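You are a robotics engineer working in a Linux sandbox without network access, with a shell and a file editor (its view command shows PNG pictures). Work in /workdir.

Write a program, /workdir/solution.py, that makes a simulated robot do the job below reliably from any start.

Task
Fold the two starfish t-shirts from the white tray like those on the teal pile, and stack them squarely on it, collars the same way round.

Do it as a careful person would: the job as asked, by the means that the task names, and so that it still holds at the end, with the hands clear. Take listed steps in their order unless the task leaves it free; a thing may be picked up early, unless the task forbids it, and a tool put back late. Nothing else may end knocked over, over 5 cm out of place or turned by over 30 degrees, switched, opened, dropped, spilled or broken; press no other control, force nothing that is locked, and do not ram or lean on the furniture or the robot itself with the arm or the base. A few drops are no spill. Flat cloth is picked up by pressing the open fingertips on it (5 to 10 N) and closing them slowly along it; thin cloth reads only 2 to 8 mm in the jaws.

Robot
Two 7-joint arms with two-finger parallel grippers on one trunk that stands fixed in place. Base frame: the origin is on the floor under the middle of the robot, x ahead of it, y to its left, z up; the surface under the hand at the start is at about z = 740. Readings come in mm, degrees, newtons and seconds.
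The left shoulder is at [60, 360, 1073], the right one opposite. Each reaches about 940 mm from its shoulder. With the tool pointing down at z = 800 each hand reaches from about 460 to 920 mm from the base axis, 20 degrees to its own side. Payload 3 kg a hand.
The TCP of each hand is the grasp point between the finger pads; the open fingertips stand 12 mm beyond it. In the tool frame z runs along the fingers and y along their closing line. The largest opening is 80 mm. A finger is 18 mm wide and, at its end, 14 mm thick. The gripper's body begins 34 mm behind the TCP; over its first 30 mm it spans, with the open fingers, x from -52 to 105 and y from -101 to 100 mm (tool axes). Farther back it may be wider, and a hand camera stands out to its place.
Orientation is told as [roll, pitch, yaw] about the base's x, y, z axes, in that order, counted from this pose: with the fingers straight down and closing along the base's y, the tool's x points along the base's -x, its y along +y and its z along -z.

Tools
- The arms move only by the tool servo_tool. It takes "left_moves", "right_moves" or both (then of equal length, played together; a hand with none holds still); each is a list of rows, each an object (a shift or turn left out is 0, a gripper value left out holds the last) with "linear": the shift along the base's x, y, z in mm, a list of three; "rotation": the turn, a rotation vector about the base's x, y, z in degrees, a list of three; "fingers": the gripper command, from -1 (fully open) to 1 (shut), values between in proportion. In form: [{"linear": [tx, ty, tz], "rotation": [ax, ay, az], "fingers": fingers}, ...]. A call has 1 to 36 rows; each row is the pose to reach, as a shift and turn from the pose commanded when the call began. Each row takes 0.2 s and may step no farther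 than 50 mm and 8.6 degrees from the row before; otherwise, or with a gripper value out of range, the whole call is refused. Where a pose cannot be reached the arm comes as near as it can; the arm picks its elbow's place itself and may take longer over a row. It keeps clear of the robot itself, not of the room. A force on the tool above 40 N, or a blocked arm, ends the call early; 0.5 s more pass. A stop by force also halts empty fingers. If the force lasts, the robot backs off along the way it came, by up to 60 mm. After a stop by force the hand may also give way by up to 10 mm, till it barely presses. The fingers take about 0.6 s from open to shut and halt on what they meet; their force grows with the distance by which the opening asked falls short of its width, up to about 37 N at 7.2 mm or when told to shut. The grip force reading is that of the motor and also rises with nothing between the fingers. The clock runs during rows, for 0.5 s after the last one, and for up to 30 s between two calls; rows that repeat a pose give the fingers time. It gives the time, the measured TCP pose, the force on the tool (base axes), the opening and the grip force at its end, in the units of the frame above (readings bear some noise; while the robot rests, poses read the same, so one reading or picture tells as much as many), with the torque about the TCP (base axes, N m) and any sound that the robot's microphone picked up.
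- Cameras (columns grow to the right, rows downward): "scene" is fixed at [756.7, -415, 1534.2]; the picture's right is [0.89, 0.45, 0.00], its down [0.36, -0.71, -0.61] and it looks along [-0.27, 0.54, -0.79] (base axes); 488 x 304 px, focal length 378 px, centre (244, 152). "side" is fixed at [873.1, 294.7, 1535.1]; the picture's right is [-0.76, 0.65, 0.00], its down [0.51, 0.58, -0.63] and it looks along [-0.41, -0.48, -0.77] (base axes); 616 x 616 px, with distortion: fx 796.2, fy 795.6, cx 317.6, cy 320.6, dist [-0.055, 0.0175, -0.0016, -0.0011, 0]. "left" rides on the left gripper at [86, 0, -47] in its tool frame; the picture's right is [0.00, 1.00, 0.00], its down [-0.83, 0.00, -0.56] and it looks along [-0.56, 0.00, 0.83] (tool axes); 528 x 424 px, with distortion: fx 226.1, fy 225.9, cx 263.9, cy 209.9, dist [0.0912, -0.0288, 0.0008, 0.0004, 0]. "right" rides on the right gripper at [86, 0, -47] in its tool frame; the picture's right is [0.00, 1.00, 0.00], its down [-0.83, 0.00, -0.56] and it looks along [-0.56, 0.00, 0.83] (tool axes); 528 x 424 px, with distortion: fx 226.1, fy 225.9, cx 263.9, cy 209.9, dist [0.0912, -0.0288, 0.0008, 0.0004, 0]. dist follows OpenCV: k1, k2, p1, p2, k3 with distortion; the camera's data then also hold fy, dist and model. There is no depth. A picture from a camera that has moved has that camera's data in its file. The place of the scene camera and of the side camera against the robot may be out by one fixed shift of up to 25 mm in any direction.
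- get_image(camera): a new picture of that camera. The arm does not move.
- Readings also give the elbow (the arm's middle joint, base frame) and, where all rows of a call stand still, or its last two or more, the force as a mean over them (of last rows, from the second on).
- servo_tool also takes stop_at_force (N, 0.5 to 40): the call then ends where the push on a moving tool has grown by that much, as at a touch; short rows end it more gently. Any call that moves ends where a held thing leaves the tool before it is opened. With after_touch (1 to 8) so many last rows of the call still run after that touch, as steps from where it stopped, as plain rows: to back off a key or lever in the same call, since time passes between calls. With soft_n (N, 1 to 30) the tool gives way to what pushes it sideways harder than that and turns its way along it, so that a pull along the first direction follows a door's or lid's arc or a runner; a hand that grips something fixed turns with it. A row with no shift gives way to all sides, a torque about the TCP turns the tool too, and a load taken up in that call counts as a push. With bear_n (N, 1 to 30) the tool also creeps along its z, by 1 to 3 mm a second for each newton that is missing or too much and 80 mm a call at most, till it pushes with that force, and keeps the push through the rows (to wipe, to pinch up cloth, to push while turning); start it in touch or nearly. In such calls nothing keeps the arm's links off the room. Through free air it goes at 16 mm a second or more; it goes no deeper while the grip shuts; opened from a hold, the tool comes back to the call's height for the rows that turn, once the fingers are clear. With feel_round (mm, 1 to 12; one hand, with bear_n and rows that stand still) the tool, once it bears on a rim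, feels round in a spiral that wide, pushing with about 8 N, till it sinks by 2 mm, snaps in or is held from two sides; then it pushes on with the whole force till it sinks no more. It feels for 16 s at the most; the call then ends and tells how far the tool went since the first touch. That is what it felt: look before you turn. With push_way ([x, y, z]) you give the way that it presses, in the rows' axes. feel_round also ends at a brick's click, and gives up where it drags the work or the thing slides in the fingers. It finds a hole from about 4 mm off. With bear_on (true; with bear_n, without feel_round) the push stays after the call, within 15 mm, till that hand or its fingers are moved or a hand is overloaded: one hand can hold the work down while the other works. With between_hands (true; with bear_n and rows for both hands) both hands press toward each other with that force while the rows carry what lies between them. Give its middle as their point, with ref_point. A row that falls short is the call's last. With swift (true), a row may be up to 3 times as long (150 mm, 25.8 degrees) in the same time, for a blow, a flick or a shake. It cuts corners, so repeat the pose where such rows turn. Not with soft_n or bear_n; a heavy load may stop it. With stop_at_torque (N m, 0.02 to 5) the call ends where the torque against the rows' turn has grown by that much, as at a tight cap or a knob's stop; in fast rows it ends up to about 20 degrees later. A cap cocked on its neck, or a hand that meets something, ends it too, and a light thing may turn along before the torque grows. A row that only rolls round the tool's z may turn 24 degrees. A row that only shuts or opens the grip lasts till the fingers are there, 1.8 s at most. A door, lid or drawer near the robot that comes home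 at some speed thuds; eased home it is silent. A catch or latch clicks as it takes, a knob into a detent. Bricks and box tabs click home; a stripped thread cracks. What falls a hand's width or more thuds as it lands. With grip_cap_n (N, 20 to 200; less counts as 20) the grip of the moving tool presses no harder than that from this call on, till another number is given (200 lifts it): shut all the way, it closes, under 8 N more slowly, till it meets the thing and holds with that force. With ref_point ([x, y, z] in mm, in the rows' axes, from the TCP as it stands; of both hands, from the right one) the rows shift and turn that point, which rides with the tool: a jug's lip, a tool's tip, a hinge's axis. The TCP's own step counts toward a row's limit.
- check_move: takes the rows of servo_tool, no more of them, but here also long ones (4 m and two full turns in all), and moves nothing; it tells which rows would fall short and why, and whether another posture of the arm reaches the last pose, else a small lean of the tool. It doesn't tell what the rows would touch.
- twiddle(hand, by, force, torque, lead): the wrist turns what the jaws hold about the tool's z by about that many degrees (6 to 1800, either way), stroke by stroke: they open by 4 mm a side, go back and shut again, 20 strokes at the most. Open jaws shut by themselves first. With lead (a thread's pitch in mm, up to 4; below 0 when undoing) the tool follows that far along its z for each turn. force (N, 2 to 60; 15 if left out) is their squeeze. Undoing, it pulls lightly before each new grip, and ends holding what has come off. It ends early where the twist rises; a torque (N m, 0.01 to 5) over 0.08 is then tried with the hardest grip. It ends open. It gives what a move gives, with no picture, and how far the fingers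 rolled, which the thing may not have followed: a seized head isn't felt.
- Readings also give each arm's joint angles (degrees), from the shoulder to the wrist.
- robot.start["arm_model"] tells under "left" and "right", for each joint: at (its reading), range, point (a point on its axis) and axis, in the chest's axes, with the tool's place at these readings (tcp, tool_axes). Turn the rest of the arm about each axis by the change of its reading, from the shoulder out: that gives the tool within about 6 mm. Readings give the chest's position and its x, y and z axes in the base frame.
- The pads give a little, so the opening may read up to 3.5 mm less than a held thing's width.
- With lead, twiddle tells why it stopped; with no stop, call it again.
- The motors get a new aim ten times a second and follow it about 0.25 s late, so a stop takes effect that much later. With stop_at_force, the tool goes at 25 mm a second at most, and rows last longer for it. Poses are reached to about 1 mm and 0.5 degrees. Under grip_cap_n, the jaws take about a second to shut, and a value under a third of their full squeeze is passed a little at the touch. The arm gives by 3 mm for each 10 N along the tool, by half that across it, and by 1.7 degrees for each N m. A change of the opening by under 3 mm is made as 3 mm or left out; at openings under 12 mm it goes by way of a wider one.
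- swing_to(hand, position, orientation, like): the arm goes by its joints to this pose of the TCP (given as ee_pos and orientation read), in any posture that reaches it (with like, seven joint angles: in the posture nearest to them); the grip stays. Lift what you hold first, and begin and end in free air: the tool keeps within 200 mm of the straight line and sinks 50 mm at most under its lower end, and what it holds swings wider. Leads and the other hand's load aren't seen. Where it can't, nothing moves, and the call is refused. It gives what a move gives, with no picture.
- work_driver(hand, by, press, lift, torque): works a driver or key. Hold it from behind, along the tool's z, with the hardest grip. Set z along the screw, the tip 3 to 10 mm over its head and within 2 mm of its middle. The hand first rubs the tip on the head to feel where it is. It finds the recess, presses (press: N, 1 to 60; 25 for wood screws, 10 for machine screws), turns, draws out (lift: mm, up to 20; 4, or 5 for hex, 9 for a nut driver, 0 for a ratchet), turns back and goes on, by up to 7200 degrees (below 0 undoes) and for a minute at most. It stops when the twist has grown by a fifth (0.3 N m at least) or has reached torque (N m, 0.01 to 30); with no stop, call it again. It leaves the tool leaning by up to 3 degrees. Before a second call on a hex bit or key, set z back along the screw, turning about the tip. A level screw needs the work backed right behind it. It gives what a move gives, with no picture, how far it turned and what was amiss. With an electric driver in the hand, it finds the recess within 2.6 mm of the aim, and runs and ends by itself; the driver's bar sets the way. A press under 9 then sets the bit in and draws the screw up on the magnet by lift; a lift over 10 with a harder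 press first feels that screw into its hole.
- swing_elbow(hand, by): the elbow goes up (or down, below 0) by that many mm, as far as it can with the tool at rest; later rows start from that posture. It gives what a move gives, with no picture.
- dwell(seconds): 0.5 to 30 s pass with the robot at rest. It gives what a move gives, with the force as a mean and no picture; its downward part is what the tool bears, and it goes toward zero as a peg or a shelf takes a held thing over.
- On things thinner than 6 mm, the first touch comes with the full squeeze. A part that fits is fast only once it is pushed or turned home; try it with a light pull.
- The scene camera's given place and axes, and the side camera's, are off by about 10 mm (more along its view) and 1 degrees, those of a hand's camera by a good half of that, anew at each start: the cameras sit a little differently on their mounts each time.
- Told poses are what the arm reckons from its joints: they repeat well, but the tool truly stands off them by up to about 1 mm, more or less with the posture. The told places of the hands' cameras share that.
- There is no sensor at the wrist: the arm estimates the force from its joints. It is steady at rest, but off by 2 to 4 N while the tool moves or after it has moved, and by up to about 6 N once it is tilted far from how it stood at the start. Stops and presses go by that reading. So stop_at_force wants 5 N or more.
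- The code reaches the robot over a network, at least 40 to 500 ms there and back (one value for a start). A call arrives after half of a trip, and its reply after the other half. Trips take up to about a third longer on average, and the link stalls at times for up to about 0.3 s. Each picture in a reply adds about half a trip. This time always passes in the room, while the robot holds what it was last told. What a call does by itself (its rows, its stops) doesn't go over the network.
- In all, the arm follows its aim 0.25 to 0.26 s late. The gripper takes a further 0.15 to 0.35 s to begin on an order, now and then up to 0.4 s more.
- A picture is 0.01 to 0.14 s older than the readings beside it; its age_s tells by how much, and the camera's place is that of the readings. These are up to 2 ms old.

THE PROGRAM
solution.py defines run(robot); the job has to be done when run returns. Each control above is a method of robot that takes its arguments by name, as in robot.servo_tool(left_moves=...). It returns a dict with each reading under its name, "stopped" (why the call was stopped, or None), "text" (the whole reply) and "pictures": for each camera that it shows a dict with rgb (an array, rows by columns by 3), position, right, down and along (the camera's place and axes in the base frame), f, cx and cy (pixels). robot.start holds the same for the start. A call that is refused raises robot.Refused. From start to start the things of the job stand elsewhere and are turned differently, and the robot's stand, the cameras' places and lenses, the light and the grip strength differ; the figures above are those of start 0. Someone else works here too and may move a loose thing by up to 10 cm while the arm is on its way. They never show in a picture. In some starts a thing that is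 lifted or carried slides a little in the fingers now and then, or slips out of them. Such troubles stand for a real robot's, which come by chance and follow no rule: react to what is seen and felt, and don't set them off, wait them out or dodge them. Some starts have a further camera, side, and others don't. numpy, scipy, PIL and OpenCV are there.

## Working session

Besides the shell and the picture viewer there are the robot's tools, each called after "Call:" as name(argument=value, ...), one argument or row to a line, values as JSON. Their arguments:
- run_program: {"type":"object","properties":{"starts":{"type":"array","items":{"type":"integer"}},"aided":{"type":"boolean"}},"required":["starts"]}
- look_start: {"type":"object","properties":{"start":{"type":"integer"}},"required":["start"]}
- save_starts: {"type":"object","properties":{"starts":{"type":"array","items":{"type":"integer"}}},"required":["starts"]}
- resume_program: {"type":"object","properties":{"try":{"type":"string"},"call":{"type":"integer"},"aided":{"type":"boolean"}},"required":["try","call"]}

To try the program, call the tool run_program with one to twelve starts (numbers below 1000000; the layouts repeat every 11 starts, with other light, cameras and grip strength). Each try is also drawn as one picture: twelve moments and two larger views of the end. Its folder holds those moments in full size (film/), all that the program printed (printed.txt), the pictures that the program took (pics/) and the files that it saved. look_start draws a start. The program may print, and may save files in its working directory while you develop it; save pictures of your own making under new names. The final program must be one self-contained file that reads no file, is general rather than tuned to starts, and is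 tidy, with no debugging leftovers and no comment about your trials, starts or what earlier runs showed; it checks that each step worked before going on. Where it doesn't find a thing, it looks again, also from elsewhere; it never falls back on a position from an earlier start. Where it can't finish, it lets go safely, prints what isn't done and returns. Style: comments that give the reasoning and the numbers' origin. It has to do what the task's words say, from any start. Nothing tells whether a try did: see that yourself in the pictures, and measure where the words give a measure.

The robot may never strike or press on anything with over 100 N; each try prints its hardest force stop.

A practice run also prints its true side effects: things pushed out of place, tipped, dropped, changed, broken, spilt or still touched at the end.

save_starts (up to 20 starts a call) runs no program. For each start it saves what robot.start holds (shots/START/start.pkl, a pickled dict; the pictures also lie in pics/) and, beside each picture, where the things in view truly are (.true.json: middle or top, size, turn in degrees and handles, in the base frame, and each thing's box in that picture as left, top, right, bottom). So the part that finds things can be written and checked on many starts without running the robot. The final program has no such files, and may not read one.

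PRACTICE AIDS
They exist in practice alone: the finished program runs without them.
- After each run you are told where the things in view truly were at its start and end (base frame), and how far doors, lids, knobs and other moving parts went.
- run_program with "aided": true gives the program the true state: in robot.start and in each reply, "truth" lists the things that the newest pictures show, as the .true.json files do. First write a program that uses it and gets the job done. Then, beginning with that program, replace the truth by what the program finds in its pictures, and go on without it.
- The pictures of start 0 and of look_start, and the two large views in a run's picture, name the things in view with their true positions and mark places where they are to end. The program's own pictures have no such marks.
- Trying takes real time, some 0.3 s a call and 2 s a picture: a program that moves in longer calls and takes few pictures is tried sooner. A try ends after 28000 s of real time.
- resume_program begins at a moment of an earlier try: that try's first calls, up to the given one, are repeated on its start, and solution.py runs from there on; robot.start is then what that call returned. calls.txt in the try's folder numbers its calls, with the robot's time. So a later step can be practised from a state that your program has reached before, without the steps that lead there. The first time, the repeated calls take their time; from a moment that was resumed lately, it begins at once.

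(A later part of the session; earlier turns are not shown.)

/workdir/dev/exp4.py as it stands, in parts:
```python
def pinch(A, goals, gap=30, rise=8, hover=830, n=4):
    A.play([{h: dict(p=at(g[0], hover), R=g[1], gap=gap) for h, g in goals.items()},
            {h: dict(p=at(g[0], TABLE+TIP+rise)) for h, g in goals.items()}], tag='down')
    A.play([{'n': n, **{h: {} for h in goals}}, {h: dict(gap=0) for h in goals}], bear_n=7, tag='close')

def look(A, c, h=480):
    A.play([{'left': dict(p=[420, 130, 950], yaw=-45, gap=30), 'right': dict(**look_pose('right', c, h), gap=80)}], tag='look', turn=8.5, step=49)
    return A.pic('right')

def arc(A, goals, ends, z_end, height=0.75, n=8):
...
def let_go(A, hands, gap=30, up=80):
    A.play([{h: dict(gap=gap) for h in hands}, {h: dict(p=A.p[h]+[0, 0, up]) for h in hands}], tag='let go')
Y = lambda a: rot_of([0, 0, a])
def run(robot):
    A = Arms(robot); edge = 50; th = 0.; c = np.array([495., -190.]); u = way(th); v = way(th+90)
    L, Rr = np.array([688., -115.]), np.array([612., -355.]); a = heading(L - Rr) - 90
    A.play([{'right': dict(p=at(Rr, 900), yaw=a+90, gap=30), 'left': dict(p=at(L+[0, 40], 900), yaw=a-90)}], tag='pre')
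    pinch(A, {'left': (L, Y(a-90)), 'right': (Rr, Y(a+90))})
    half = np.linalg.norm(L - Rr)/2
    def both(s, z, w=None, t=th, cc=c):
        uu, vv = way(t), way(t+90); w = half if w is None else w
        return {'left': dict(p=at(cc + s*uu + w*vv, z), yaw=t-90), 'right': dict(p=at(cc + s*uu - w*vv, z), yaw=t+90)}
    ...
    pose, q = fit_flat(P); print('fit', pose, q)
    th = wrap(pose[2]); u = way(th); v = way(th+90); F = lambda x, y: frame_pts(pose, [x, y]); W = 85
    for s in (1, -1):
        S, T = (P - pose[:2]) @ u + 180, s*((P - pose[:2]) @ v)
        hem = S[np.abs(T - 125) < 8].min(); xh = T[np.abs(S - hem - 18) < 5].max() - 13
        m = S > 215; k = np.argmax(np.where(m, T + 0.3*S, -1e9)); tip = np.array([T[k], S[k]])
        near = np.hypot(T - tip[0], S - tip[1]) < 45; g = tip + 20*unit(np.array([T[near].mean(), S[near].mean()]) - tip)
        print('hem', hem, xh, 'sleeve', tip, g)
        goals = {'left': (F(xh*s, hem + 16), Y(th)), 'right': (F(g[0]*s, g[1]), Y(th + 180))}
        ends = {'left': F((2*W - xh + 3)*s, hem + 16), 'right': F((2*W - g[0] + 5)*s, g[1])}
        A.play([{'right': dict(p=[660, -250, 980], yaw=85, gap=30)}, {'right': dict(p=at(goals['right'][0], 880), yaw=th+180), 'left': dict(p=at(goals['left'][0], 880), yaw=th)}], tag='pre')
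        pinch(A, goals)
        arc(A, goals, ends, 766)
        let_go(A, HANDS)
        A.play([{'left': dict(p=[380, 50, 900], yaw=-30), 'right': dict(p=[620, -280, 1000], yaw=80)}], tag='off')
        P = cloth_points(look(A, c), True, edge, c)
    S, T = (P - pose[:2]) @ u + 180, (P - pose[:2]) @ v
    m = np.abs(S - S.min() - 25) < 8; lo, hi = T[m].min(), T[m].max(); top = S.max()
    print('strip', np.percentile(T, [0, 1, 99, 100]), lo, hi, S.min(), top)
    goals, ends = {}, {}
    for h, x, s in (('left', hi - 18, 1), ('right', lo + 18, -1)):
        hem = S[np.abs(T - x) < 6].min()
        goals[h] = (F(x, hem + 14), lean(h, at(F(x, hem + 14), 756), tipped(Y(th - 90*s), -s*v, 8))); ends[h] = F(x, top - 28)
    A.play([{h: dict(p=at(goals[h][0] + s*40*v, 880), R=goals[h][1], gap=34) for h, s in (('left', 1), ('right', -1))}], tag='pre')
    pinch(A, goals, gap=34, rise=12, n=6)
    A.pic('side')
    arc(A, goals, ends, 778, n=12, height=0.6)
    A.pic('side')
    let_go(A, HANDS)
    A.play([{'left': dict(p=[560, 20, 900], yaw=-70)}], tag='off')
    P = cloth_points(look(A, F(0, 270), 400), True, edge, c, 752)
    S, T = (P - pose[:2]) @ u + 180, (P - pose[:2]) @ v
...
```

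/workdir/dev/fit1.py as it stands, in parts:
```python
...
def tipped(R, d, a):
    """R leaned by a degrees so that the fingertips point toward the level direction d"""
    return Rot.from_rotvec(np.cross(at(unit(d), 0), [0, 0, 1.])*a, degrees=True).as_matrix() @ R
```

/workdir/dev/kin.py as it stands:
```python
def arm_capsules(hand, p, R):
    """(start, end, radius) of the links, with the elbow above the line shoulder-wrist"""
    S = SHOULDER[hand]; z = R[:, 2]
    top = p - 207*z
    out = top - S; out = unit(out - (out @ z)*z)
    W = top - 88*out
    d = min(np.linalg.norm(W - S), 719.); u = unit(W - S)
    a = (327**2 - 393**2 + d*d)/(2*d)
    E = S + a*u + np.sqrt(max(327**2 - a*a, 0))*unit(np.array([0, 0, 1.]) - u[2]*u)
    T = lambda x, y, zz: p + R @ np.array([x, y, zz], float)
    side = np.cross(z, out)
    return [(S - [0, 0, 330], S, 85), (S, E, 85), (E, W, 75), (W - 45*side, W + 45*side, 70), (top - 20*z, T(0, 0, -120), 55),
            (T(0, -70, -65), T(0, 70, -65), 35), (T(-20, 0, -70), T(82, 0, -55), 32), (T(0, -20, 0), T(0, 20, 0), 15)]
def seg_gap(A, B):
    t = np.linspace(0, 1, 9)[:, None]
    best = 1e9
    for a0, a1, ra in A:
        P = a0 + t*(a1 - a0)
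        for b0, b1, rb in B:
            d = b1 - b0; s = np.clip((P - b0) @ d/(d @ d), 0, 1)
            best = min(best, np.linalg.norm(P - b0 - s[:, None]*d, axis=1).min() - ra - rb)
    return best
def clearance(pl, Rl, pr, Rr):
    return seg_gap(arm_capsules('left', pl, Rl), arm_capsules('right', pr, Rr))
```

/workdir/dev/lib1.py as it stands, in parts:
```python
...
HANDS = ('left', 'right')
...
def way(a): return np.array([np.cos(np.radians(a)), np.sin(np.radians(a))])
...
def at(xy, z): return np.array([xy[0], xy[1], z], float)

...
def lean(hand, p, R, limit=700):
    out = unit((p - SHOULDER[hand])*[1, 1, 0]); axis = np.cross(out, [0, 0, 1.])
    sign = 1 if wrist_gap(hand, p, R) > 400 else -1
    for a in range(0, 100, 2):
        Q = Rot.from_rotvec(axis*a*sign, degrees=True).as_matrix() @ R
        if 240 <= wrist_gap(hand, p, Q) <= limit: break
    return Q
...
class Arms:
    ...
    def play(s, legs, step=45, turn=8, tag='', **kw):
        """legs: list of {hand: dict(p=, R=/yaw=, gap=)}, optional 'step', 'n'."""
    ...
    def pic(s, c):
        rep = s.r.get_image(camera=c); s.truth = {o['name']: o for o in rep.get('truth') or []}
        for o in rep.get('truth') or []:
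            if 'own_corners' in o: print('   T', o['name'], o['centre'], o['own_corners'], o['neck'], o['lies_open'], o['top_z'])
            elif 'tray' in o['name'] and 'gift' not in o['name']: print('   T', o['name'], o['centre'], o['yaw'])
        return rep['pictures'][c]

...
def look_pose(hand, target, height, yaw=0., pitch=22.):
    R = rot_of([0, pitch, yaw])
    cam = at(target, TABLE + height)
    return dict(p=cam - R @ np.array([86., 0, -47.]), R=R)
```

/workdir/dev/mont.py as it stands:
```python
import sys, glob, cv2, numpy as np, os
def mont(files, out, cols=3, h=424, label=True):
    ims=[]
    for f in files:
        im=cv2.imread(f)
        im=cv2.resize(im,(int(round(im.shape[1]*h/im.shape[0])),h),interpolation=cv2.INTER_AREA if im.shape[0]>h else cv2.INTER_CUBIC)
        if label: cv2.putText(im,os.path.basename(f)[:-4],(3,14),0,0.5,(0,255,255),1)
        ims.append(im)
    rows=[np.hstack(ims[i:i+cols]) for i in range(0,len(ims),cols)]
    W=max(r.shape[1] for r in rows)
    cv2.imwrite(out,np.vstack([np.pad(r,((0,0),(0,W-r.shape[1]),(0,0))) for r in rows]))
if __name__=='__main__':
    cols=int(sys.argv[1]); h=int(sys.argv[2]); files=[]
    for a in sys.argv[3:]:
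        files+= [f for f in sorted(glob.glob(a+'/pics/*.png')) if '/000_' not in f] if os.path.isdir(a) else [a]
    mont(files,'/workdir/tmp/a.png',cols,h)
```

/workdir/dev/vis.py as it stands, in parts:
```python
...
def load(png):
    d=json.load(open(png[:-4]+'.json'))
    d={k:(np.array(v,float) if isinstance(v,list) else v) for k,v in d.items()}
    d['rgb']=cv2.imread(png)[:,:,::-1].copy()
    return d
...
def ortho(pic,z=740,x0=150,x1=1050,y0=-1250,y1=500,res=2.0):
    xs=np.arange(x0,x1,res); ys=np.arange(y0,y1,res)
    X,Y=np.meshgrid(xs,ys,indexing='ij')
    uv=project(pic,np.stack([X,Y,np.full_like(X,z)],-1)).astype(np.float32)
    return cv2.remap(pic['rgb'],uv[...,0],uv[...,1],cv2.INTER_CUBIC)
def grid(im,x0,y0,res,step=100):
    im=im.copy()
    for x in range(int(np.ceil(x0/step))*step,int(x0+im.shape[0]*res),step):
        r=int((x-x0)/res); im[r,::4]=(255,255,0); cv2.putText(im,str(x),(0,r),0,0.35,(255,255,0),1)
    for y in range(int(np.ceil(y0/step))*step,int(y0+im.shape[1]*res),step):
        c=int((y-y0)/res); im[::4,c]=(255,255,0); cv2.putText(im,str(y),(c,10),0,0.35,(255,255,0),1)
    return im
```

```bash
cd /workdir; python3 - <<'E'
s=open('dev/exp4.py').read()
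s=s.replace("Y(th)), 'right': (F(g[0]*s, g[1]), Y(th + 180))}","tipped(Y(th), u, 8)), 'right': (F(g[0]*s, g[1]), tipped(Y(th + 180), -u, 8))}")
s=s.replace("880), yaw=th+180), 'left': dict(p=at(goals['left'][0], 880), yaw=th)}","850), R=goals['right'][1]), 'left': dict(p=at(goals['left'][0], 850), R=goals['left'][1])}")
s=s.replace("at(goals[h][0] + s*40*v, 880)","at(goals[h][0] + s*25*v + 25*u, 850)")
open('dev/exp4.py','w').write(s)
E
cat dev/lib1.py dev/fit1.py dev/exp4.py > solution.py
python3 tmp/dry.py | sed 's/err=0 F=.0, 0, 0. gap=30//g; s/real=0//' | awk '/clearance/{c=$0;next}{print c" "$0}' | cut -c1-130 | sed -n 10,28p
```

```text
   clearance 135 [349, 595] hem -6.8109262945411615 132.61244672373977 sleeve [216.11917082 259.01400176] [196.17823909 260.549984
   clearance 34 [392, 569] pre        n=23 t=23.3 dt=5.1  | l [324.0, -56.9, 850.0]  | r [575.5, 6.0, 850.0]  
   clearance 38 [407, 577] down       n=3 t=24.4 dt=1.1  | l [324.0, -57.0, 760.0]  | r [575.5, 6.1, 760.0]  
   clearance 50 [407, 577] close      n=5 t=25.9 dt=1.5  | l [324.0, -57.0, 760.0]  | r [575.5, 6.1, 760.0]  
   clearance 57 [485, 485] arc        n=8 t=28.0 dt=2.1  | l [323.8, -149.2, 766.0]  | r [575.1, -211.3, 766.0]  
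   clearance 64 [474, 477] let go     n=3 t=29.1 dt=1.1  | l [323.8, -149.2, 846.0]  | r [575.1, -211.3, 846.0]  
   clearance 74 [359, 496] off        n=13 t=32.2 dt=3.1  | l [380.0, 50.0, 900.0]  | r [620.0, -280.0, 1000.0]  
   clearance 208 [349, 595] look       n=10 t=34.7 dt=2.5  | l [420.0, 130.0, 950.0]  | r [557.1, -190.0, 1144.2]  
   clearance 208 [349, 595] hem -6.2915870135236105 133.4035420823304 sleeve [215.87989705 259.91142003] [195.94289561 261.4976021
   clearance 32 [635, 458] pre        n=23 t=39.8 dt=5.1  | l [324.0, -323.0, 850.0]  | r [575.6, -386.1, 850.0]  
   clearance 39 [644, 468] down       n=3 t=40.9 dt=1.1  | l [324.0, -323.0, 760.0]  | r [575.6, -386.1, 760.0]  
   clearance 43 [644, 468] close      n=5 t=42.4 dt=1.5  | l [324.0, -323.0, 760.0]  | r [575.6, -386.1, 760.0]  
   clearance 44 [557, 498] arc        n=8 t=44.5 dt=2.1  | l [324.1, -229.2, 766.0]  | r [576.1, -169.1, 766.0]  
   clearance 26 [547, 490] let go     n=3 t=45.6 dt=1.1  | l [324.1, -229.2, 846.0]  | r [576.1, -169.1, 846.0]  
   clearance 27 [359, 496] off        n=13 t=48.7 dt=3.1  | l [380.0, 50.0, 900.0]  | r [620.0, -280.0, 1000.0]  
   clearance 208 [349, 595] look       n=10 t=51.2 dt=2.5  | l [420.0, 130.0, 950.0]  | r [557.2, -190.0, 1144.2]  
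   clearance 208 [349, 595] strip [-86.44106397 -85.77427388  85.63131395  86.29810404] -86.40782625909685 85.62088561475434 -12.6
   clearance 84 [427, 242] pre        n=12 t=54.1 dt=2.9  | l [343.1, -97.1, 850.0]  | r [342.9, -283.1, 850.0]  
   clearance 43 [449, 242] down       n=3 t=55.2 dt=1.1  | l [317.9, -121.9, 764.0]  | r [318.0, -258.0, 764.0]  
```

Call:
resume_program(
  try="008_start5",
  call=54,
  aided=true,
)

```text
start 5: the program ran to its end; ended at 265 s after 51 calls; force stops 0; side effects: none; picture: runs/009_start5/film.png
truly, at the start (base frame, mm): orange t-shirt middle [391.0, -185.0, 780.0], its own corners (two of the hem, then the upper outer ends) [[460.0, -137.0, 751.0], [380.0, -153.0, 746.0], [299.0, -148.0, 746.0], [449.0, -246.0, 751.0]], the middle of its top edge [329.0, -248.0, 755.0], 19% lying open; blue t-shirt middle [780.0, -72.0, 770.0], its own corners (two of the hem, then the upper outer ends) [[827.0, -49.0, 742.0], [815.0, -109.0, 741.0], [794.0, -151.0, 741.0], [749.0, -42.0, 741.0]], the middle of its top edge [794.0, -129.0, 768.0], 20% lying open; blue gift tray middle [608.0, 340.0, 755.0], turned -90.0 degrees; t-shirt tray middle [469.0, -148.0, 762.0], turned -69.0 degrees
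truly, at the end (base frame, mm): orange t-shirt middle [793.0, -523.0, 780.0], its own corners (two of the hem, then the upper outer ends) [[814.0, -605.0, 751.0], [827.0, -524.0, 746.0], [860.0, -449.0, 747.0], [714.0, -557.0, 751.0]], the middle of its top edge [755.0, -443.0, 755.0], 19% lying open; blue t-shirt middle [521.0, -838.0, 782.0], its own corners (two of the hem, then the upper outer ends) [[556.0, -783.0, 754.0], [447.0, -774.0, 785.0], [577.0, -882.0, 769.0], [664.0, -803.0, 742.0]], the middle of its top edge [621.0, -851.0, 744.0], 31% lying open; folded teal t-shirt middle [456.0, -842.0, 770.0], turned -94.0 degrees; folded teal t-shirt middle [458.0, -840.0, 750.0], turned -95.0 degrees; blue gift tray middle [608.0, 340.0, 755.0], turned -90.0 degrees; t-shirt tray middle [800.0, -609.0, 762.0], turned -180.0 degrees
65.0, 761.0], [643.0, -289.0, 928.0], [627.0, -207.0, 801.0], [698.0, -249.0, 742.0]] [697.0, -157.0, 752.0] 0.12 1013.0
   T orange t-shirt [793.0, -523.0, 780.0] [[814.0, -605.0, 751.0], [827.0, -524.0, 746.0], [860.0, -449.0, 747.0], [714.0, -557.0, 751.0]] [755.0, -443.0, 755.0] 0.19 860.0
   T blue t-shirt [654.0, -213.0, 853.0] [[680.0, -266.0, 762.0], [646.0, -289.0, 928.0], [633.0, -208.0, 800.0], [698.0, -249.0, 742.0]] [698.0, -157.0, 751.0] 0.13 1012.0
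carry      n=24 t=250.4 dt=6.2 real=27 | r [566.4, -849.4, 1000.4] err=1 F=[0.4, 2.5, -1.1] gap=3.6 
   T orange t-shirt [793.0, -523.0, 780.0] [[814.0, -605.0, 751.0], [827.0, -524.0, 746.0], [860.0, -449.0, 747.0], [714.0, -557.0, 751.0]] [755.0, -443.0, 755.0] 0.19 860.0
   T blue t-shirt [583.0, -838.0, 846.0] [[558.0, -783.0, 761.0], [576.0, -790.0, 915.0], [585.0, -878.0, 790.0], [664.0, -804.0, 741.0]] [641.0, -837.0, 747.0] 0.15 1005.0
   T t-shirt tray [800.0, -609.0, 762.0] -180.0
place      n=12 t=254.0 dt=3.6 real=23 | r [377.2, -836.3, 806.3] err=0 F=[-3.2, 3.0, -0.6] gap=3.6 
   T orange t-shirt [793.0, -523.0, 780.0] [[814.0, -605.0, 751.0], [827.0, -524.0, 746.0], [860.0, -449.0, 747.0], [714.0, -557.0, 751.0]] [755.0, -443.0, 755.0] 0.19 860.0
   T blue t-shirt [519.0, -839.0, 782.0] [[556.0, -783.0, 754.0], [448.0, -774.0, 785.0], [578.0, -882.0, 770.0], [663.0, -803.0, 742.0]] [620.0, -851.0, 744.0] 0.31 825.0
let go     n=3 t=256.2 dt=2.2 real=13 | r [327.3, -832.6, 865.5] err=1 F=[-3.3, 2.9, -1.6] gap=44.6 
look       n=14 t=260.6 dt=4.4 real=4 | r [517.8, -842.8, 994.5] err=2 F=[-1.2, 0.5, 3.6] gap=79.6 
   T orange t-shirt [793.0, -523.0, 780.0] [[814.0, -605.0, 751.0], [827.0, -524.0, 746.0], [860.0, -449.0, 747.0], [714.0, -557.0, 751.0]] [755.0, -443.0, 755.0] 0.19 860.0
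   T blue t-shirt [521.0, -838.0, 782.0] [[556.0, -783.0, 754.0], [447.0, -774.0, 785.0], [577.0, -882.0, 769.0], [664.0, -803.0, 742.0]] [621.0, -851.0, 744.0] 0.31 829.0
   T t-shirt tray [800.0, -609.0, 762.0] -180.0
look       n=10 t=264.4 dt=3.8 real=3 | r [420.9, -705.9, 843.6] err=2 F=[1.1, 2.9, -0.5] gap=79.6 
   T orange t-shirt [793.0, -523.0, 780.0] [[814.0, -605.0, 751.0], [827.0, -524.0, 746.0], [860.0, -449.0, 747.0], [714.0, -557.0, 751.0]] [755.0, -443.0, 755.0] 0.19 860.0
   T blue t-shirt [521.0, -838.0, 782.0] [[556.0, -783.0, 754.0], [447.0, -774.0, 785.0], [577.0, -882.0, 769.0], [664.0, -803.0, 742.0]] [621.0, -851.0, 744.0] 0.31 829.0
   T t-shirt tray [800.0, -609.0, 762.0] -180.0
```

```bash
cd /workdir; grep -v -e 'T orange' -e 'T t-shirt' runs/009_start5/printed.txt | cut -c1-230 | head -80; python3 dev/mont.py 5 320 runs/009_start5
```

```text
pre        n=10 t=141.4 dt=3.9 real=5 | l [687.5, -74.4, 898.9] err=1 F=[-1.7, 0.3, -1.2] gap=29.9 | r [612.6, -354.2, 900.4] err=1 F=[-1.8, 1.2, 0.7] gap=30.0 
down       n=4 t=143.7 dt=2.3 real=10 | l [688.8, -115.6, 760.4] err=1 F=[-0.5, 0.0, 1.1] gap=29.9 | r [611.5, -356.1, 759.9] err=1 F=[-0.6, 2.6, 0.6] gap=30.0 
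close      n=5 t=145.9 dt=2.2 real=20 | l [688.5, -115.3, 755.0] err=5 F=[-1.7, 0.5, 6.8] gap=2.5 | r [612.3, -355.7, 755.0] err=5 F=[-0.4, 2.8, 5.9] gap=2.2 
up         n=15 t=150.4 dt=4.5 real=32 | l [281.1, -63.6, 1121.3] err=4 F=[-1.8, 0.4, -1.2] gap=2.5 | r [280.1, -316.3, 1122.2] err=3 F=[-1.2, 1.8, 0.6] gap=2.2 
stretch    n=10 t=152.3 dt=1.9 real=7 | l [281.1, -52.4, 1122.1] err=19 F=[-0.5, -0.5, -0.9] gap=2.5 | r [280.6, -327.4, 1124.1] err=19 F=[-1.0, 3.9, 0.3] gap=2.2 stopped in row 6 (left hand): the force on the tool changed by as m
     >> ["stopped in row 6 (left hand): the force on the tool changed by as much as was asked; the commanded pose now lies on the row's line, as far along as the tool got"]
   T blue t-shirt [281.0, -190.0, 975.0] [[249.0, -327.0, 779.0], [263.0, -46.0, 783.0], [262.0, 19.0, 1065.0], [278.0, -401.0, 1043.0]] [307.0, -195.0, 1123.0] 0.16 1129.0
lay        n=13 t=157.0 dt=4.7 real=45 | l [653.4, -56.1, 765.9] err=2 F=[-1.5, 0.8, -1.6] gap=2.5 | r [653.6, -324.4, 764.9] err=1 F=[-2.0, 1.5, 1.3] gap=2.3 
let go     n=3 t=159.2 dt=2.2 real=15 | l [653.3, -55.8, 846.1] err=0 F=[-0.8, -0.9, -0.5] gap=29.5 | r [653.5, -324.9, 844.5] err=1 F=[-0.9, 1.8, 0.7] gap=30.4 
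look       n=11 t=162.1 dt=2.9 real=4 | l [419.6, 130.0, 948.6] err=1 F=[-0.9, 1.3, -1.8] gap=29.5 | r [556.8, -190.0, 1143.7] err=1 F=[-0.1, -0.7, 0.0] gap=80.0 
   T blue t-shirt [525.0, -188.0, 743.0] [[321.0, -328.0, 752.0], [329.0, -45.0, 754.0], [629.0, 31.0, 745.0], [610.0, -409.0, 741.0]] [701.0, -192.0, 745.0] 0.98 762.0
fit [ 520.73086469 -186.04784497   -1.12704332] 0.9316741785877588
hem -19.368777518859474 131.58236134204424 sleeve [231.99523773 276.72465256] [212.33506258 273.05347927]
pre        n=23 t=167.8 dt=5.7 real=5 | l [340.7, -50.9, 850.8] err=1 F=[2.0, 1.8, -1.4] gap=29.5 | r [618.1, 24.7, 850.3] err=0 F=[-0.5, 0.5, 1.0] gap=30.4 
down       n=3 t=169.1 dt=1.3 real=5 | l [339.9, -50.9, 760.3] err=0 F=[0.2, 1.3, 0.8] gap=29.5 | r [618.3, 24.6, 760.6] err=1 F=[-1.0, 2.7, -0.8] gap=30.4 
close      n=5 t=175.7 dt=6.6 real=48 | l [341.1, -51.5, 755.4] err=5 F=[-2.9, -0.5, 6.3] gap=2.6 | r [618.1, 24.4, 755.7] err=5 F=[0.6, 0.3, 6.7] gap=4.3 
arc        n=8 t=178.8 dt=3.1 real=16 | l [338.1, -140.0, 762.6] err=4 F=[-0.5, 1.1, 1.5] gap=2.5 | r [612.1, -225.5, 762.6] err=4 F=[-1.7, 0.9, 1.6] gap=4.2 
let go     n=3 t=180.4 dt=1.6 real=8 | l [338.2, -140.5, 842.6] err=1 F=[-1.3, 0.2, -0.1] gap=29.5 | r [612.1, -224.9, 841.7] err=1 F=[-0.5, 2.3, 0.1] gap=30.2 
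off        n=13 t=183.8 dt=3.4 real=4 | l [379.7, 50.1, 900.5] err=1 F=[-1.9, -1.6, -1.8] gap=29.5 | r [619.5, -279.6, 1000.3] err=1 F=[-0.8, 2.6, -0.6] gap=30.2 
look       n=10 t=186.6 dt=2.8 real=2 | l [419.9, 129.6, 949.5] err=1 F=[-2.4, 1.0, 0.5] gap=29.5 | r [557.3, -190.1, 1144.5] err=0 F=[-1.4, 1.0, 0.0] gap=80.0 
   T blue t-shirt [522.0, -211.0, 745.0] [[318.0, -319.0, 751.0], [325.0, -149.0, 757.0], [614.0, -238.0, 762.0], [610.0, -404.0, 743.0]] [701.0, -185.0, 742.0] 0.73 776.0
hem -22.292537972487537 126.52005070647434 sleeve [220.27136647 267.61868028] [200.56748971 264.18979697]
pre        n=23 t=193.9 dt=7.3 real=7 | l [331.7, -309.0, 849.8] err=0 F=[-2.0, 0.9, -0.1] gap=29.5 | r [601.5, -388.5, 849.9] err=1 F=[-2.2, 0.4, 0.1] gap=29.8 
down       n=3 t=195.4 dt=1.5 real=3 | l [333.0, -308.4, 760.5] err=1 F=[-0.6, -2.8, -1.7] gap=29.5 | r [600.3, -387.8, 759.8] err=1 F=[0.2, 0.7, -0.3] gap=29.8 
close      n=5 t=201.9 dt=6.5 real=36 | l [333.8, -308.9, 756.3] err=4 F=[-0.8, 0.0, 6.7] gap=2.6 | r [600.4, -387.7, 755.7] err=4 F=[-1.9, 3.7, 7.5] gap=2.8 
arc        n=8 t=205.0 dt=3.1 real=20 | l [333.5, -228.8, 760.6] err=5 F=[-0.6, 0.6, 1.9] gap=2.6 | r [604.1, -163.6, 763.2] err=3 F=[-1.2, 1.2, 2.9] gap=2.6 
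let go     n=3 t=207.7 dt=2.7 real=16 | l [333.2, -228.2, 840.4] err=1 F=[-1.8, -0.1, -0.7] gap=29.6 | r [604.0, -163.6, 842.0] err=1 F=[-2.0, 2.3, -1.0] gap=29.6 
off        n=13 t=211.1 dt=3.4 real=4 | l [380.4, 50.8, 900.4] err=1 F=[-2.8, -2.9, 0.1] gap=29.6 | r [620.3, -280.0, 1000.2] err=0 F=[-1.7, 2.3, 0.9] gap=29.6 
look       n=10 t=213.9 dt=2.8 real=3 | l [419.9, 129.7, 950.3] err=0 F=[-0.9, -0.7, -1.3] gap=29.6 | r [557.2, -189.5, 1144.1] err=1 F=[-1.4, 1.2, 1.8] gap=80.0 
   T blue t-shirt [519.0, -200.0, 748.0] [[323.0, -220.0, 756.0], [323.0, -162.0, 757.0], [605.0, -241.0, 758.0], [615.0, -173.0, 762.0]] [699.0, -207.0, 742.0] 0.5 776.0
strip [-93.43029114 -89.56892921  70.64254334  75.22532271] -91.72603028611505 74.59590356618685 -29.078151142761243 368.6808364053375
pre        n=12 t=218.1 dt=4.2 real=5 | l [355.4, -101.2, 849.9] err=0 F=[-0.2, -0.7, -0.9] gap=33.6 | r [350.8, -280.7, 850.4] err=1 F=[-0.1, 1.6, 0.2] gap=33.8 
down       n=3 t=220.3 dt=2.2 real=5 | l [329.0, -126.3, 786.9] err=23 F=[-1.5, -0.3, 1.1] gap=33.6 | r [325.4, -255.6, 764.5] err=1 F=[-0.9, 1.5, -1.0] gap=33.8 
     >> ['left hand out of reach, approached as far as the arm can: row 3 (row 3: the arm would meet the other arm; short by 23.0 mm and 0.0 degrees)']
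close      n=7 t=223.2 dt=2.9 real=17 | l [329.4, -128.6, 767.2] err=20 F=[-1.0, 0.0, 2.4] gap=0.0 | r [325.1, -255.1, 758.1] err=6 F=[-1.3, -0.1, 6.0] gap=2.5 
   T blue t-shirt [511.0, -202.0, 748.0] [[320.0, -226.0, 766.0], [318.0, -160.0, 757.0], [597.0, -245.0, 758.0], [605.0, -175.0, 762.0]] [691.0, -209.0, 742.0] 0.5 776.0
arc        n=12 t=226.8 dt=3.6 real=21 | l [683.0, -132.6, 778.2] err=1 F=[0.1, 2.4, -1.8] gap=0.0 | r [679.2, -263.6, 775.7] err=3 F=[-2.2, 2.6, 1.3] gap=2.4 
   T blue t-shirt [584.0, -223.0, 756.0] [[691.0, -235.0, 776.0], [556.0, -312.0, 761.0], [610.0, -247.0, 753.0], [609.0, -165.0, 760.0]] [696.0, -204.0, 742.0] 0.27 799.0
let go     n=3 t=229.0 dt=2.2 real=12 | l [682.9, -132.2, 858.8] err=1 F=[-2.2, 0.8, -0.3] gap=30.0 | r [678.5, -263.2, 855.6] err=1 F=[-2.1, 1.6, 2.0] gap=30.4 
off        n=5 t=230.8 dt=1.8 real=2 | l [559.9, 20.6, 899.7] err=1 F=[0.5, -1.2, 1.2] gap=30.0 
look       n=11 t=233.7 dt=2.9 real=2 | l [419.7, 129.0, 948.8] err=2 F=[0.0, -0.5, 0.8] gap=30.0 | r [672.6, -188.6, 1063.1] err=1 F=[0.3, 0.0, 0.3] gap=79.9 
   T blue t-shirt [583.0, -223.0, 756.0] [[697.0, -229.0, 760.0], [554.0, -311.0, 760.0], [609.0, -247.0, 754.0], [609.0, -166.0, 760.0]] [696.0, -204.0, 742.0] 0.27 797.0
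packet [-132.09835794 -121.99840532   53.49506078   57.83220634] 145.6289615447884 360.60370669486235
down       n=14 t=237.6 dt=3.9 real=6 | r [502.2, -219.6, 771.7] err=2 F=[-1.7, 2.2, 1.3] gap=49.9 
close      n=10 t=241.5 dt=3.9 real=30 | r [502.4, -219.3, 761.7] err=10 F=[-2.5, 0.8, 7.1] gap=3.7 
   T blue t-shirt [574.0, -223.0, 753.0] [[683.0, -231.0, 756.0], [535.0, -306.0, 769.0], [605.0, -248.0, 754.0], [605.0, -166.0, 760.0]] [694.0, -203.0, 742.0] 0.28 786.0
lift       n=8 t=244.2 dt=2.7 real=18 | r [651.7, -223.6, 1007.5] err=3 F=[-1.4, 1.8, 0.2] gap=3.7 
   T blue t-shirt [651.0, -213.0, 853.0] [[678.0, -265.0, 761.0], [643.0, -289.0, 928.0], [627.0, -207.0, 801.0], [698.0, -249.0, 742.0]] [697.0, -157.0, 752.0] 0.12 1013.0
   T blue t-shirt [654.0, -213.0, 853.0] [[680.0, -266.0, 762.0], [646.0, -289.0, 928.0], [633.0, -208.0, 800.0], [698.0, -249.0, 742.0]] [698.0, -157.0, 751.0] 0.13 1012.0
carry      n=24 t=250.4 dt=6.2 real=27 | r [566.4, -849.4, 1000.4] err=1 F=[0.4, 2.5, -1.1] gap=3.6 
   T blue t-shirt [583.0, -838.0, 846.0] [[558.0, -783.0, 761.0], [576.0, -790.0, 915.0], [585.0, -878.0, 790.0], [664.0, -804.0, 741.0]] [641.0, -837.0, 747.0] 0.15 1005.0
place      n=12 t=254.0 dt=3.6 real=23 | r [377.2, -836.3, 806.3] err=0 F=[-3.2, 3.0, -0.6] gap=3.6 
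   T blue t-shirt [519.0, -839.0, 782.0] [[556.0, -783.0, 754.0], [448.0, -774.0, 785.0], [578.0, -882.0, 770.0], [663.0, -803.0, 742.0]] [620.0, -851.0, 744.0] 0.31 825.0
let go     n=3 t=256.2 dt=2.2 real=13 | r [327.3, -832.6, 865.5] err=1 F=[-3.3, 2.9, -1.6] gap=44.6 
look       n=14 t=260.6 dt=4.4 real=4 | r [517.8, -842.8, 994.5] err=2 F=[-1.2, 0.5, 3.6] gap=79.6 
   T blue t-shirt [521.0, -838.0, 782.0] [[556.0, -783.0, 754.0], [447.0, -774.0, 785.0], [577.0, -882.0, 769.0], [664.0, -803.0, 742.0]] [621.0, -851.0, 744.0] 0.31 829.0
look       n=10 t=264.4 dt=3.8 real=3 | r [420.9, -705.9, 843.6] err=2 F=[1.1, 2.9, -0.5] gap=79.6 
   T blue t-shirt [521.0, -838.0, 782.0] [[556.0, -783.0, 754.0], [447.0, -774.0, 785.0], [577.0, -882.0, 769.0], [664.0, -803.0, 742.0]] [621.0, -851.0, 744.0] 0.31 829.0
```

View /workdir/tmp/a.png

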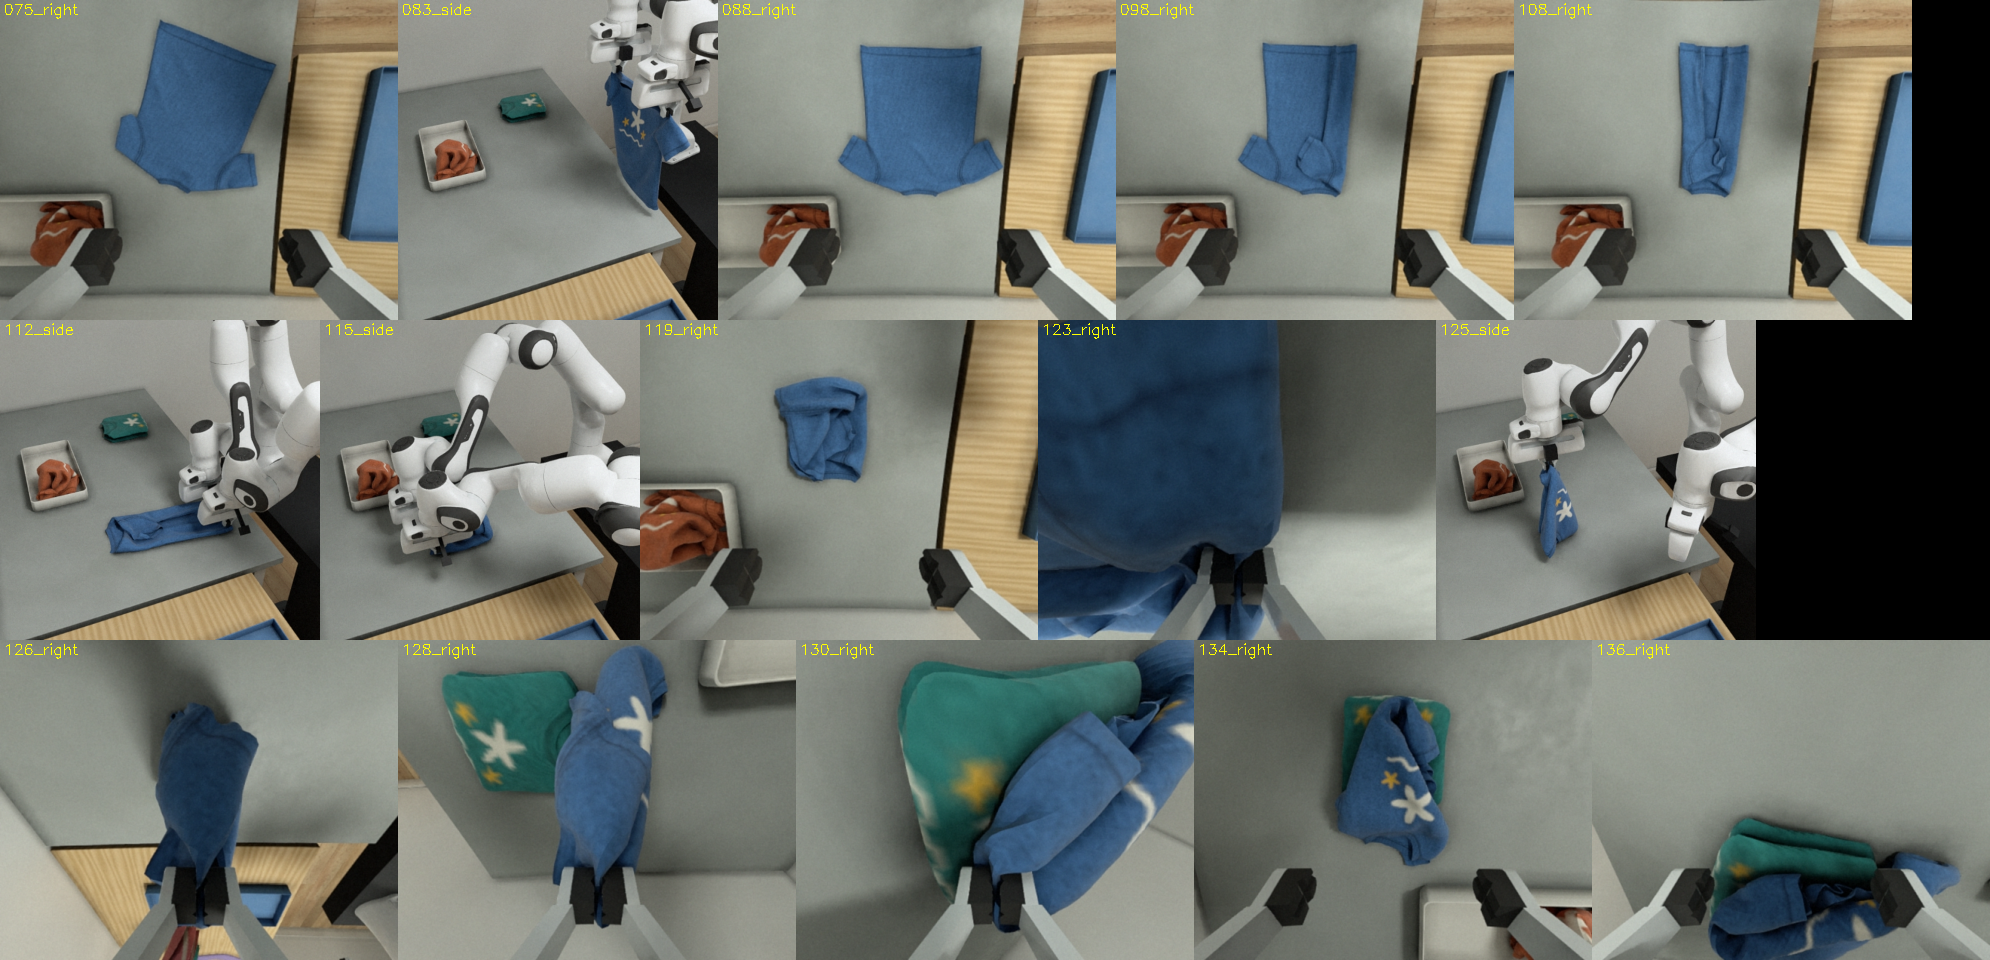

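```bash
cd /workdir; python3 - <<'E'
import sys; sys.path.insert(0,'dev')
from vis import *
ims=[grid(ortho(load(f'runs/009_start5/pics/{n}_right.png'),z,280,740,y0,y1,0.7),280,y0,0.7,50) for n,z,y0,y1 in (('088',744,-430,60),('098',748,-430,-70),('108',750,-310,-70))]
cv2.imwrite('tmp/a.png',np.hstack(ims)[:,:,::-1])
E
tail -42 runs/009_start5/calls.txt | tr '\n' ';'
```

```text
64 162.3 s get_image;65 167.8 s servo_tool;66 169.1 s servo_tool;67 175.7 s servo_tool;68 178.8 s servo_tool;69 180.4 s servo_tool;70 183.8 s servo_tool;71 186.6 s servo_tool;72 186.8 s get_image;73 193.9 s servo_tool;74 195.4 s servo_tool;75 201.9 s servo_tool;76 205.0 s servo_tool;77 207.7 s servo_tool;78 211.1 s servo_tool;79 213.9 s servo_tool;80 214.1 s get_image;81 218.1 s servo_tool;82 220.3 s servo_tool;83 223.2 s servo_tool;84 223.4 s get_image;85 226.8 s servo_tool;86 227.0 s get_image;87 229.0 s servo_tool;88 230.8 s servo_tool;89 233.7 s servo_tool;90 233.9 s get_image;91 237.6 s servo_tool;92 241.5 s servo_tool;93 241.7 s get_image;94 244.2 s servo_tool;95 244.4 s get_image;96 244.7 s get_image;97 250.4 s servo_tool;98 250.7 s get_image;99 254.0 s servo_tool;100 254.2 s get_image;101 256.2 s servo_tool;102 260.6 s servo_tool;103 260.8 s get_image;104 264.4 s servo_tool;105 264.6 s get_image;
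```

View /workdir/tmp/a.png

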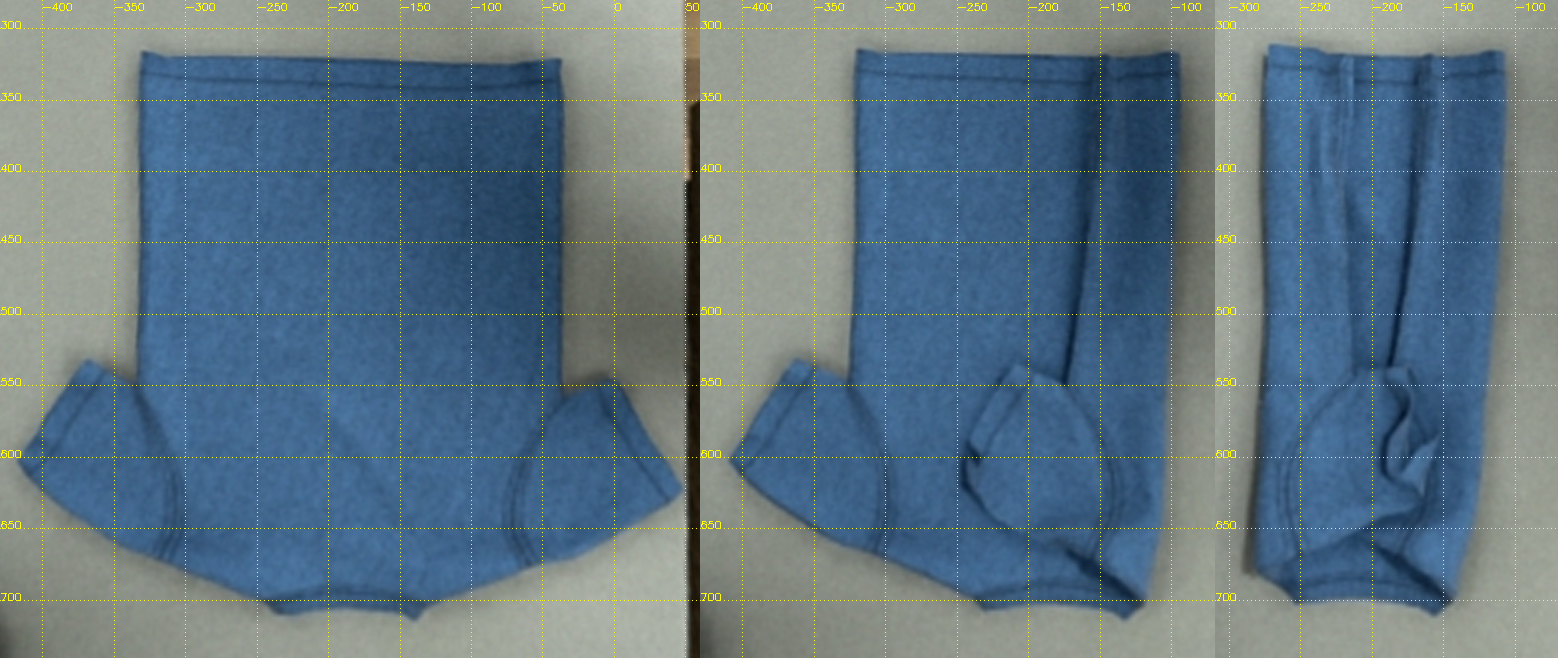

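```bash
cd /workdir; python3 - <<'E'
s=open('dev/exp4.py').read()
s=s[:s.index('def run(robot)')]
open('dev/lib2.py','w').write(s+'''
def check(A, poses):
    args = {}
    for leg in poses:
        for h, (p, R) in leg.items():
            args.setdefault(h+'_moves', []).append(dict(linear=(p-A.p[h]).tolist(), rotation=Rot.from_matrix(R @ A.R[h].T).as_rotvec(degrees=True).tolist()))
    t = A.r.check_move(**args)['text']; print('check:', t[:300]); return 'every row is in reach' in t
''')
E
cat > dev/exp5.py <<'E'
def run(robot):
    A = Arms(robot); edge = 50; th = -3.; u = way(th); v = way(th+90)
    G = {'left': np.array([333., -128.]), 'right': np.array([329., -254.])}
    for tl in (10, 13, 16, 19, 22):
        goals = {h: (G[h], lean(h, at(G[h], 756), tipped(Y(th - 90*s), -s*v, tl))) for h, s in (('left', 1), ('right', -1))}
        pre = {h: (at(goals[h][0] + s*25*v + 25*u, 850), goals[h][1]) for h, s in (('left', 1), ('right', -1))}
        if check(A, [pre, {h: (at(G[h], 830), goals[h][1]) for h in HANDS}, {h: (at(G[h], 756), goals[h][1]) for h in HANDS}]): break
    print('tilt', tl)
    ends = {h: G[h] + 338*u for h in HANDS}
    A.play([{h: dict(p=pre[h][0], R=pre[h][1], gap=34) for h in HANDS}], tag='pre')
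    pinch(A, goals, gap=34, rise=12, n=5)
    A.pic('side'); A.pic('left')
    arc(A, goals, ends, 778, n=12, height=0.6)
    A.pic('side')
    let_go(A, HANDS)
    A.play([{'left': dict(p=[560, 20, 900], yaw=-70)}], tag='off')
    look(A, [600, -200], 350)
    A.play([{'right': look_pose('right', [520, -380], 130, -110, -10)}], tag='look')
    A.pic('right')
E
cat dev/lib1.py dev/fit1.py dev/lib2.py dev/exp5.py > solution.py
```

```text
(no output)
```

Call:
resume_program(
  try="009_start5",
  call=80,
  aided=true,
)

```text
start 5: the program ran to its end; ended at 239 s after 16 calls; force stops 0; side effects: none; picture: runs/010_start5/film.png
truly, at the start (base frame, mm): orange t-shirt middle [391.0, -185.0, 780.0], its own corners (two of the hem, then the upper outer ends) [[460.0, -137.0, 751.0], [380.0, -153.0, 746.0], [299.0, -148.0, 746.0], [449.0, -246.0, 751.0]], the middle of its top edge [329.0, -248.0, 755.0], 19% lying open; blue t-shirt middle [780.0, -72.0, 770.0], its own corners (two of the hem, then the upper outer ends) [[827.0, -49.0, 742.0], [815.0, -109.0, 741.0], [794.0, -151.0, 741.0], [749.0, -42.0, 741.0]], the middle of its top edge [794.0, -129.0, 768.0], 20% lying open; blue gift tray middle [608.0, 340.0, 755.0], turned -90.0 degrees; t-shirt tray middle [469.0, -148.0, 762.0], turned -69.0 degrees
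truly, at the end (base frame, mm): orange t-shirt middle [793.0, -523.0, 780.0], its own corners (two of the hem, then the upper outer ends) [[814.0, -605.0, 751.0], [827.0, -524.0, 746.0], [860.0, -449.0, 747.0], [714.0, -557.0, 751.0]], the middle of its top edge [755.0, -443.0, 755.0], 19% lying open; blue t-shirt middle [590.0, -204.0, 753.0], its own corners (two of the hem, then the upper outer ends) [[692.0, -241.0, 744.0], [698.0, -176.0, 746.0], [595.0, -243.0, 754.0], [608.0, -178.0, 756.0]], the middle of its top edge [685.0, -205.0, 742.0], 25% lying open; blue gift tray middle [608.0, 340.0, 755.0], turned -90.0 degrees; t-shirt tray middle [800.0, -609.0, 762.0], turned -180.0 degrees; folded teal t-shirt middle [456.0, -842.0, 770.0], turned -94.0 degrees; folded teal t-shirt middle [458.0, -840.0, 750.0], turned -95.0 degrees
ge t-shirt [793.0, -523.0, 780.0] [[814.0, -605.0, 751.0], [827.0, -524.0, 746.0], [860.0, -449.0, 747.0], [714.0, -557.0, 751.0]] [755.0, -443.0, 755.0] 0.19 860.0
   T blue t-shirt [506.0, -200.0, 748.0] [[312.0, -225.0, 754.0], [319.0, -156.0, 759.0], [592.0, -241.0, 758.0], [600.0, -172.0, 762.0]] [686.0, -205.0, 742.0] 0.49 776.0
   T orange t-shirt [793.0, -523.0, 780.0] [[814.0, -605.0, 751.0], [827.0, -524.0, 746.0], [860.0, -449.0, 747.0], [714.0, -557.0, 751.0]] [755.0, -443.0, 755.0] 0.19 860.0
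   T blue t-shirt [506.0, -200.0, 748.0] [[312.0, -225.0, 754.0], [319.0, -156.0, 759.0], [592.0, -241.0, 758.0], [600.0, -172.0, 762.0]] [686.0, -205.0, 742.0] 0.49 776.0
arc        n=12 t=227.1 dt=3.9 real=37 | l [669.8, -145.0, 774.8] err=3 F=[0.1, -0.2, -0.1] gap=2.9 | r [666.1, -271.8, 775.9] err=2 F=[-1.1, 1.6, 1.2] gap=2.3 
   T orange t-shirt [793.0, -523.0, 780.0] [[814.0, -605.0, 751.0], [827.0, -524.0, 746.0], [860.0, -449.0, 747.0], [714.0, -557.0, 751.0]] [755.0, -443.0, 755.0] 0.19 860.0
   T blue t-shirt [590.0, -204.0, 754.0] [[667.0, -242.0, 772.0], [683.0, -173.0, 774.0], [595.0, -243.0, 754.0], [610.0, -178.0, 755.0]] [685.0, -206.0, 742.0] 0.23 781.0
   T t-shirt tray [800.0, -609.0, 762.0] -180.0
let go     n=3 t=229.2 dt=2.1 real=18 | l [669.3, -145.2, 854.5] err=1 F=[1.5, 0.7, -0.1] gap=29.9 | r [665.5, -271.4, 856.5] err=1 F=[-2.7, 0.2, 0.9] gap=30.4 
off        n=5 t=230.9 dt=1.7 real=3 | l [560.6, 20.1, 900.4] err=1 F=[-0.7, -1.4, -0.4] gap=29.9 
look       n=11 t=234.6 dt=3.7 real=6 | l [420.0, 130.3, 949.4] err=1 F=[-1.1, 0.1, -0.9] gap=29.9 | r [662.3, -201.1, 1014.5] err=1 F=[-1.5, 0.7, 1.7] gap=79.8 
   T orange t-shirt [793.0, -523.0, 780.0] [[814.0, -605.0, 751.0], [827.0, -524.0, 746.0], [860.0, -449.0, 747.0], [714.0, -557.0, 751.0]] [755.0, -443.0, 755.0] 0.19 860.0
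   T blue t-shirt [590.0, -204.0, 753.0] [[692.0, -241.0, 744.0], [698.0, -176.0, 746.0], [595.0, -243.0, 754.0], [608.0, -178.0, 756.0]] [685.0, -205.0, 742.0] 0.25 778.0
look       n=15 t=238.6 dt=4.0 real=6 | r [487.5, -468.3, 838.3] err=1 F=[-1.2, 1.9, 1.3] gap=79.8 
   T orange t-shirt [793.0, -523.0, 780.0] [[814.0, -605.0, 751.0], [827.0, -524.0, 746.0], [860.0, -449.0, 747.0], [714.0, -557.0, 751.0]] [755.0, -443.0, 755.0] 0.19 860.0
   T blue t-shirt [590.0, -204.0, 753.0] [[692.0, -241.0, 744.0], [698.0, -176.0, 746.0], [595.0, -243.0, 754.0], [608.0, -178.0, 756.0]] [685.0, -205.0, 742.0] 0.25 778.0
   T t-shirt tray [800.0, -609.0, 762.0] -180.0
```

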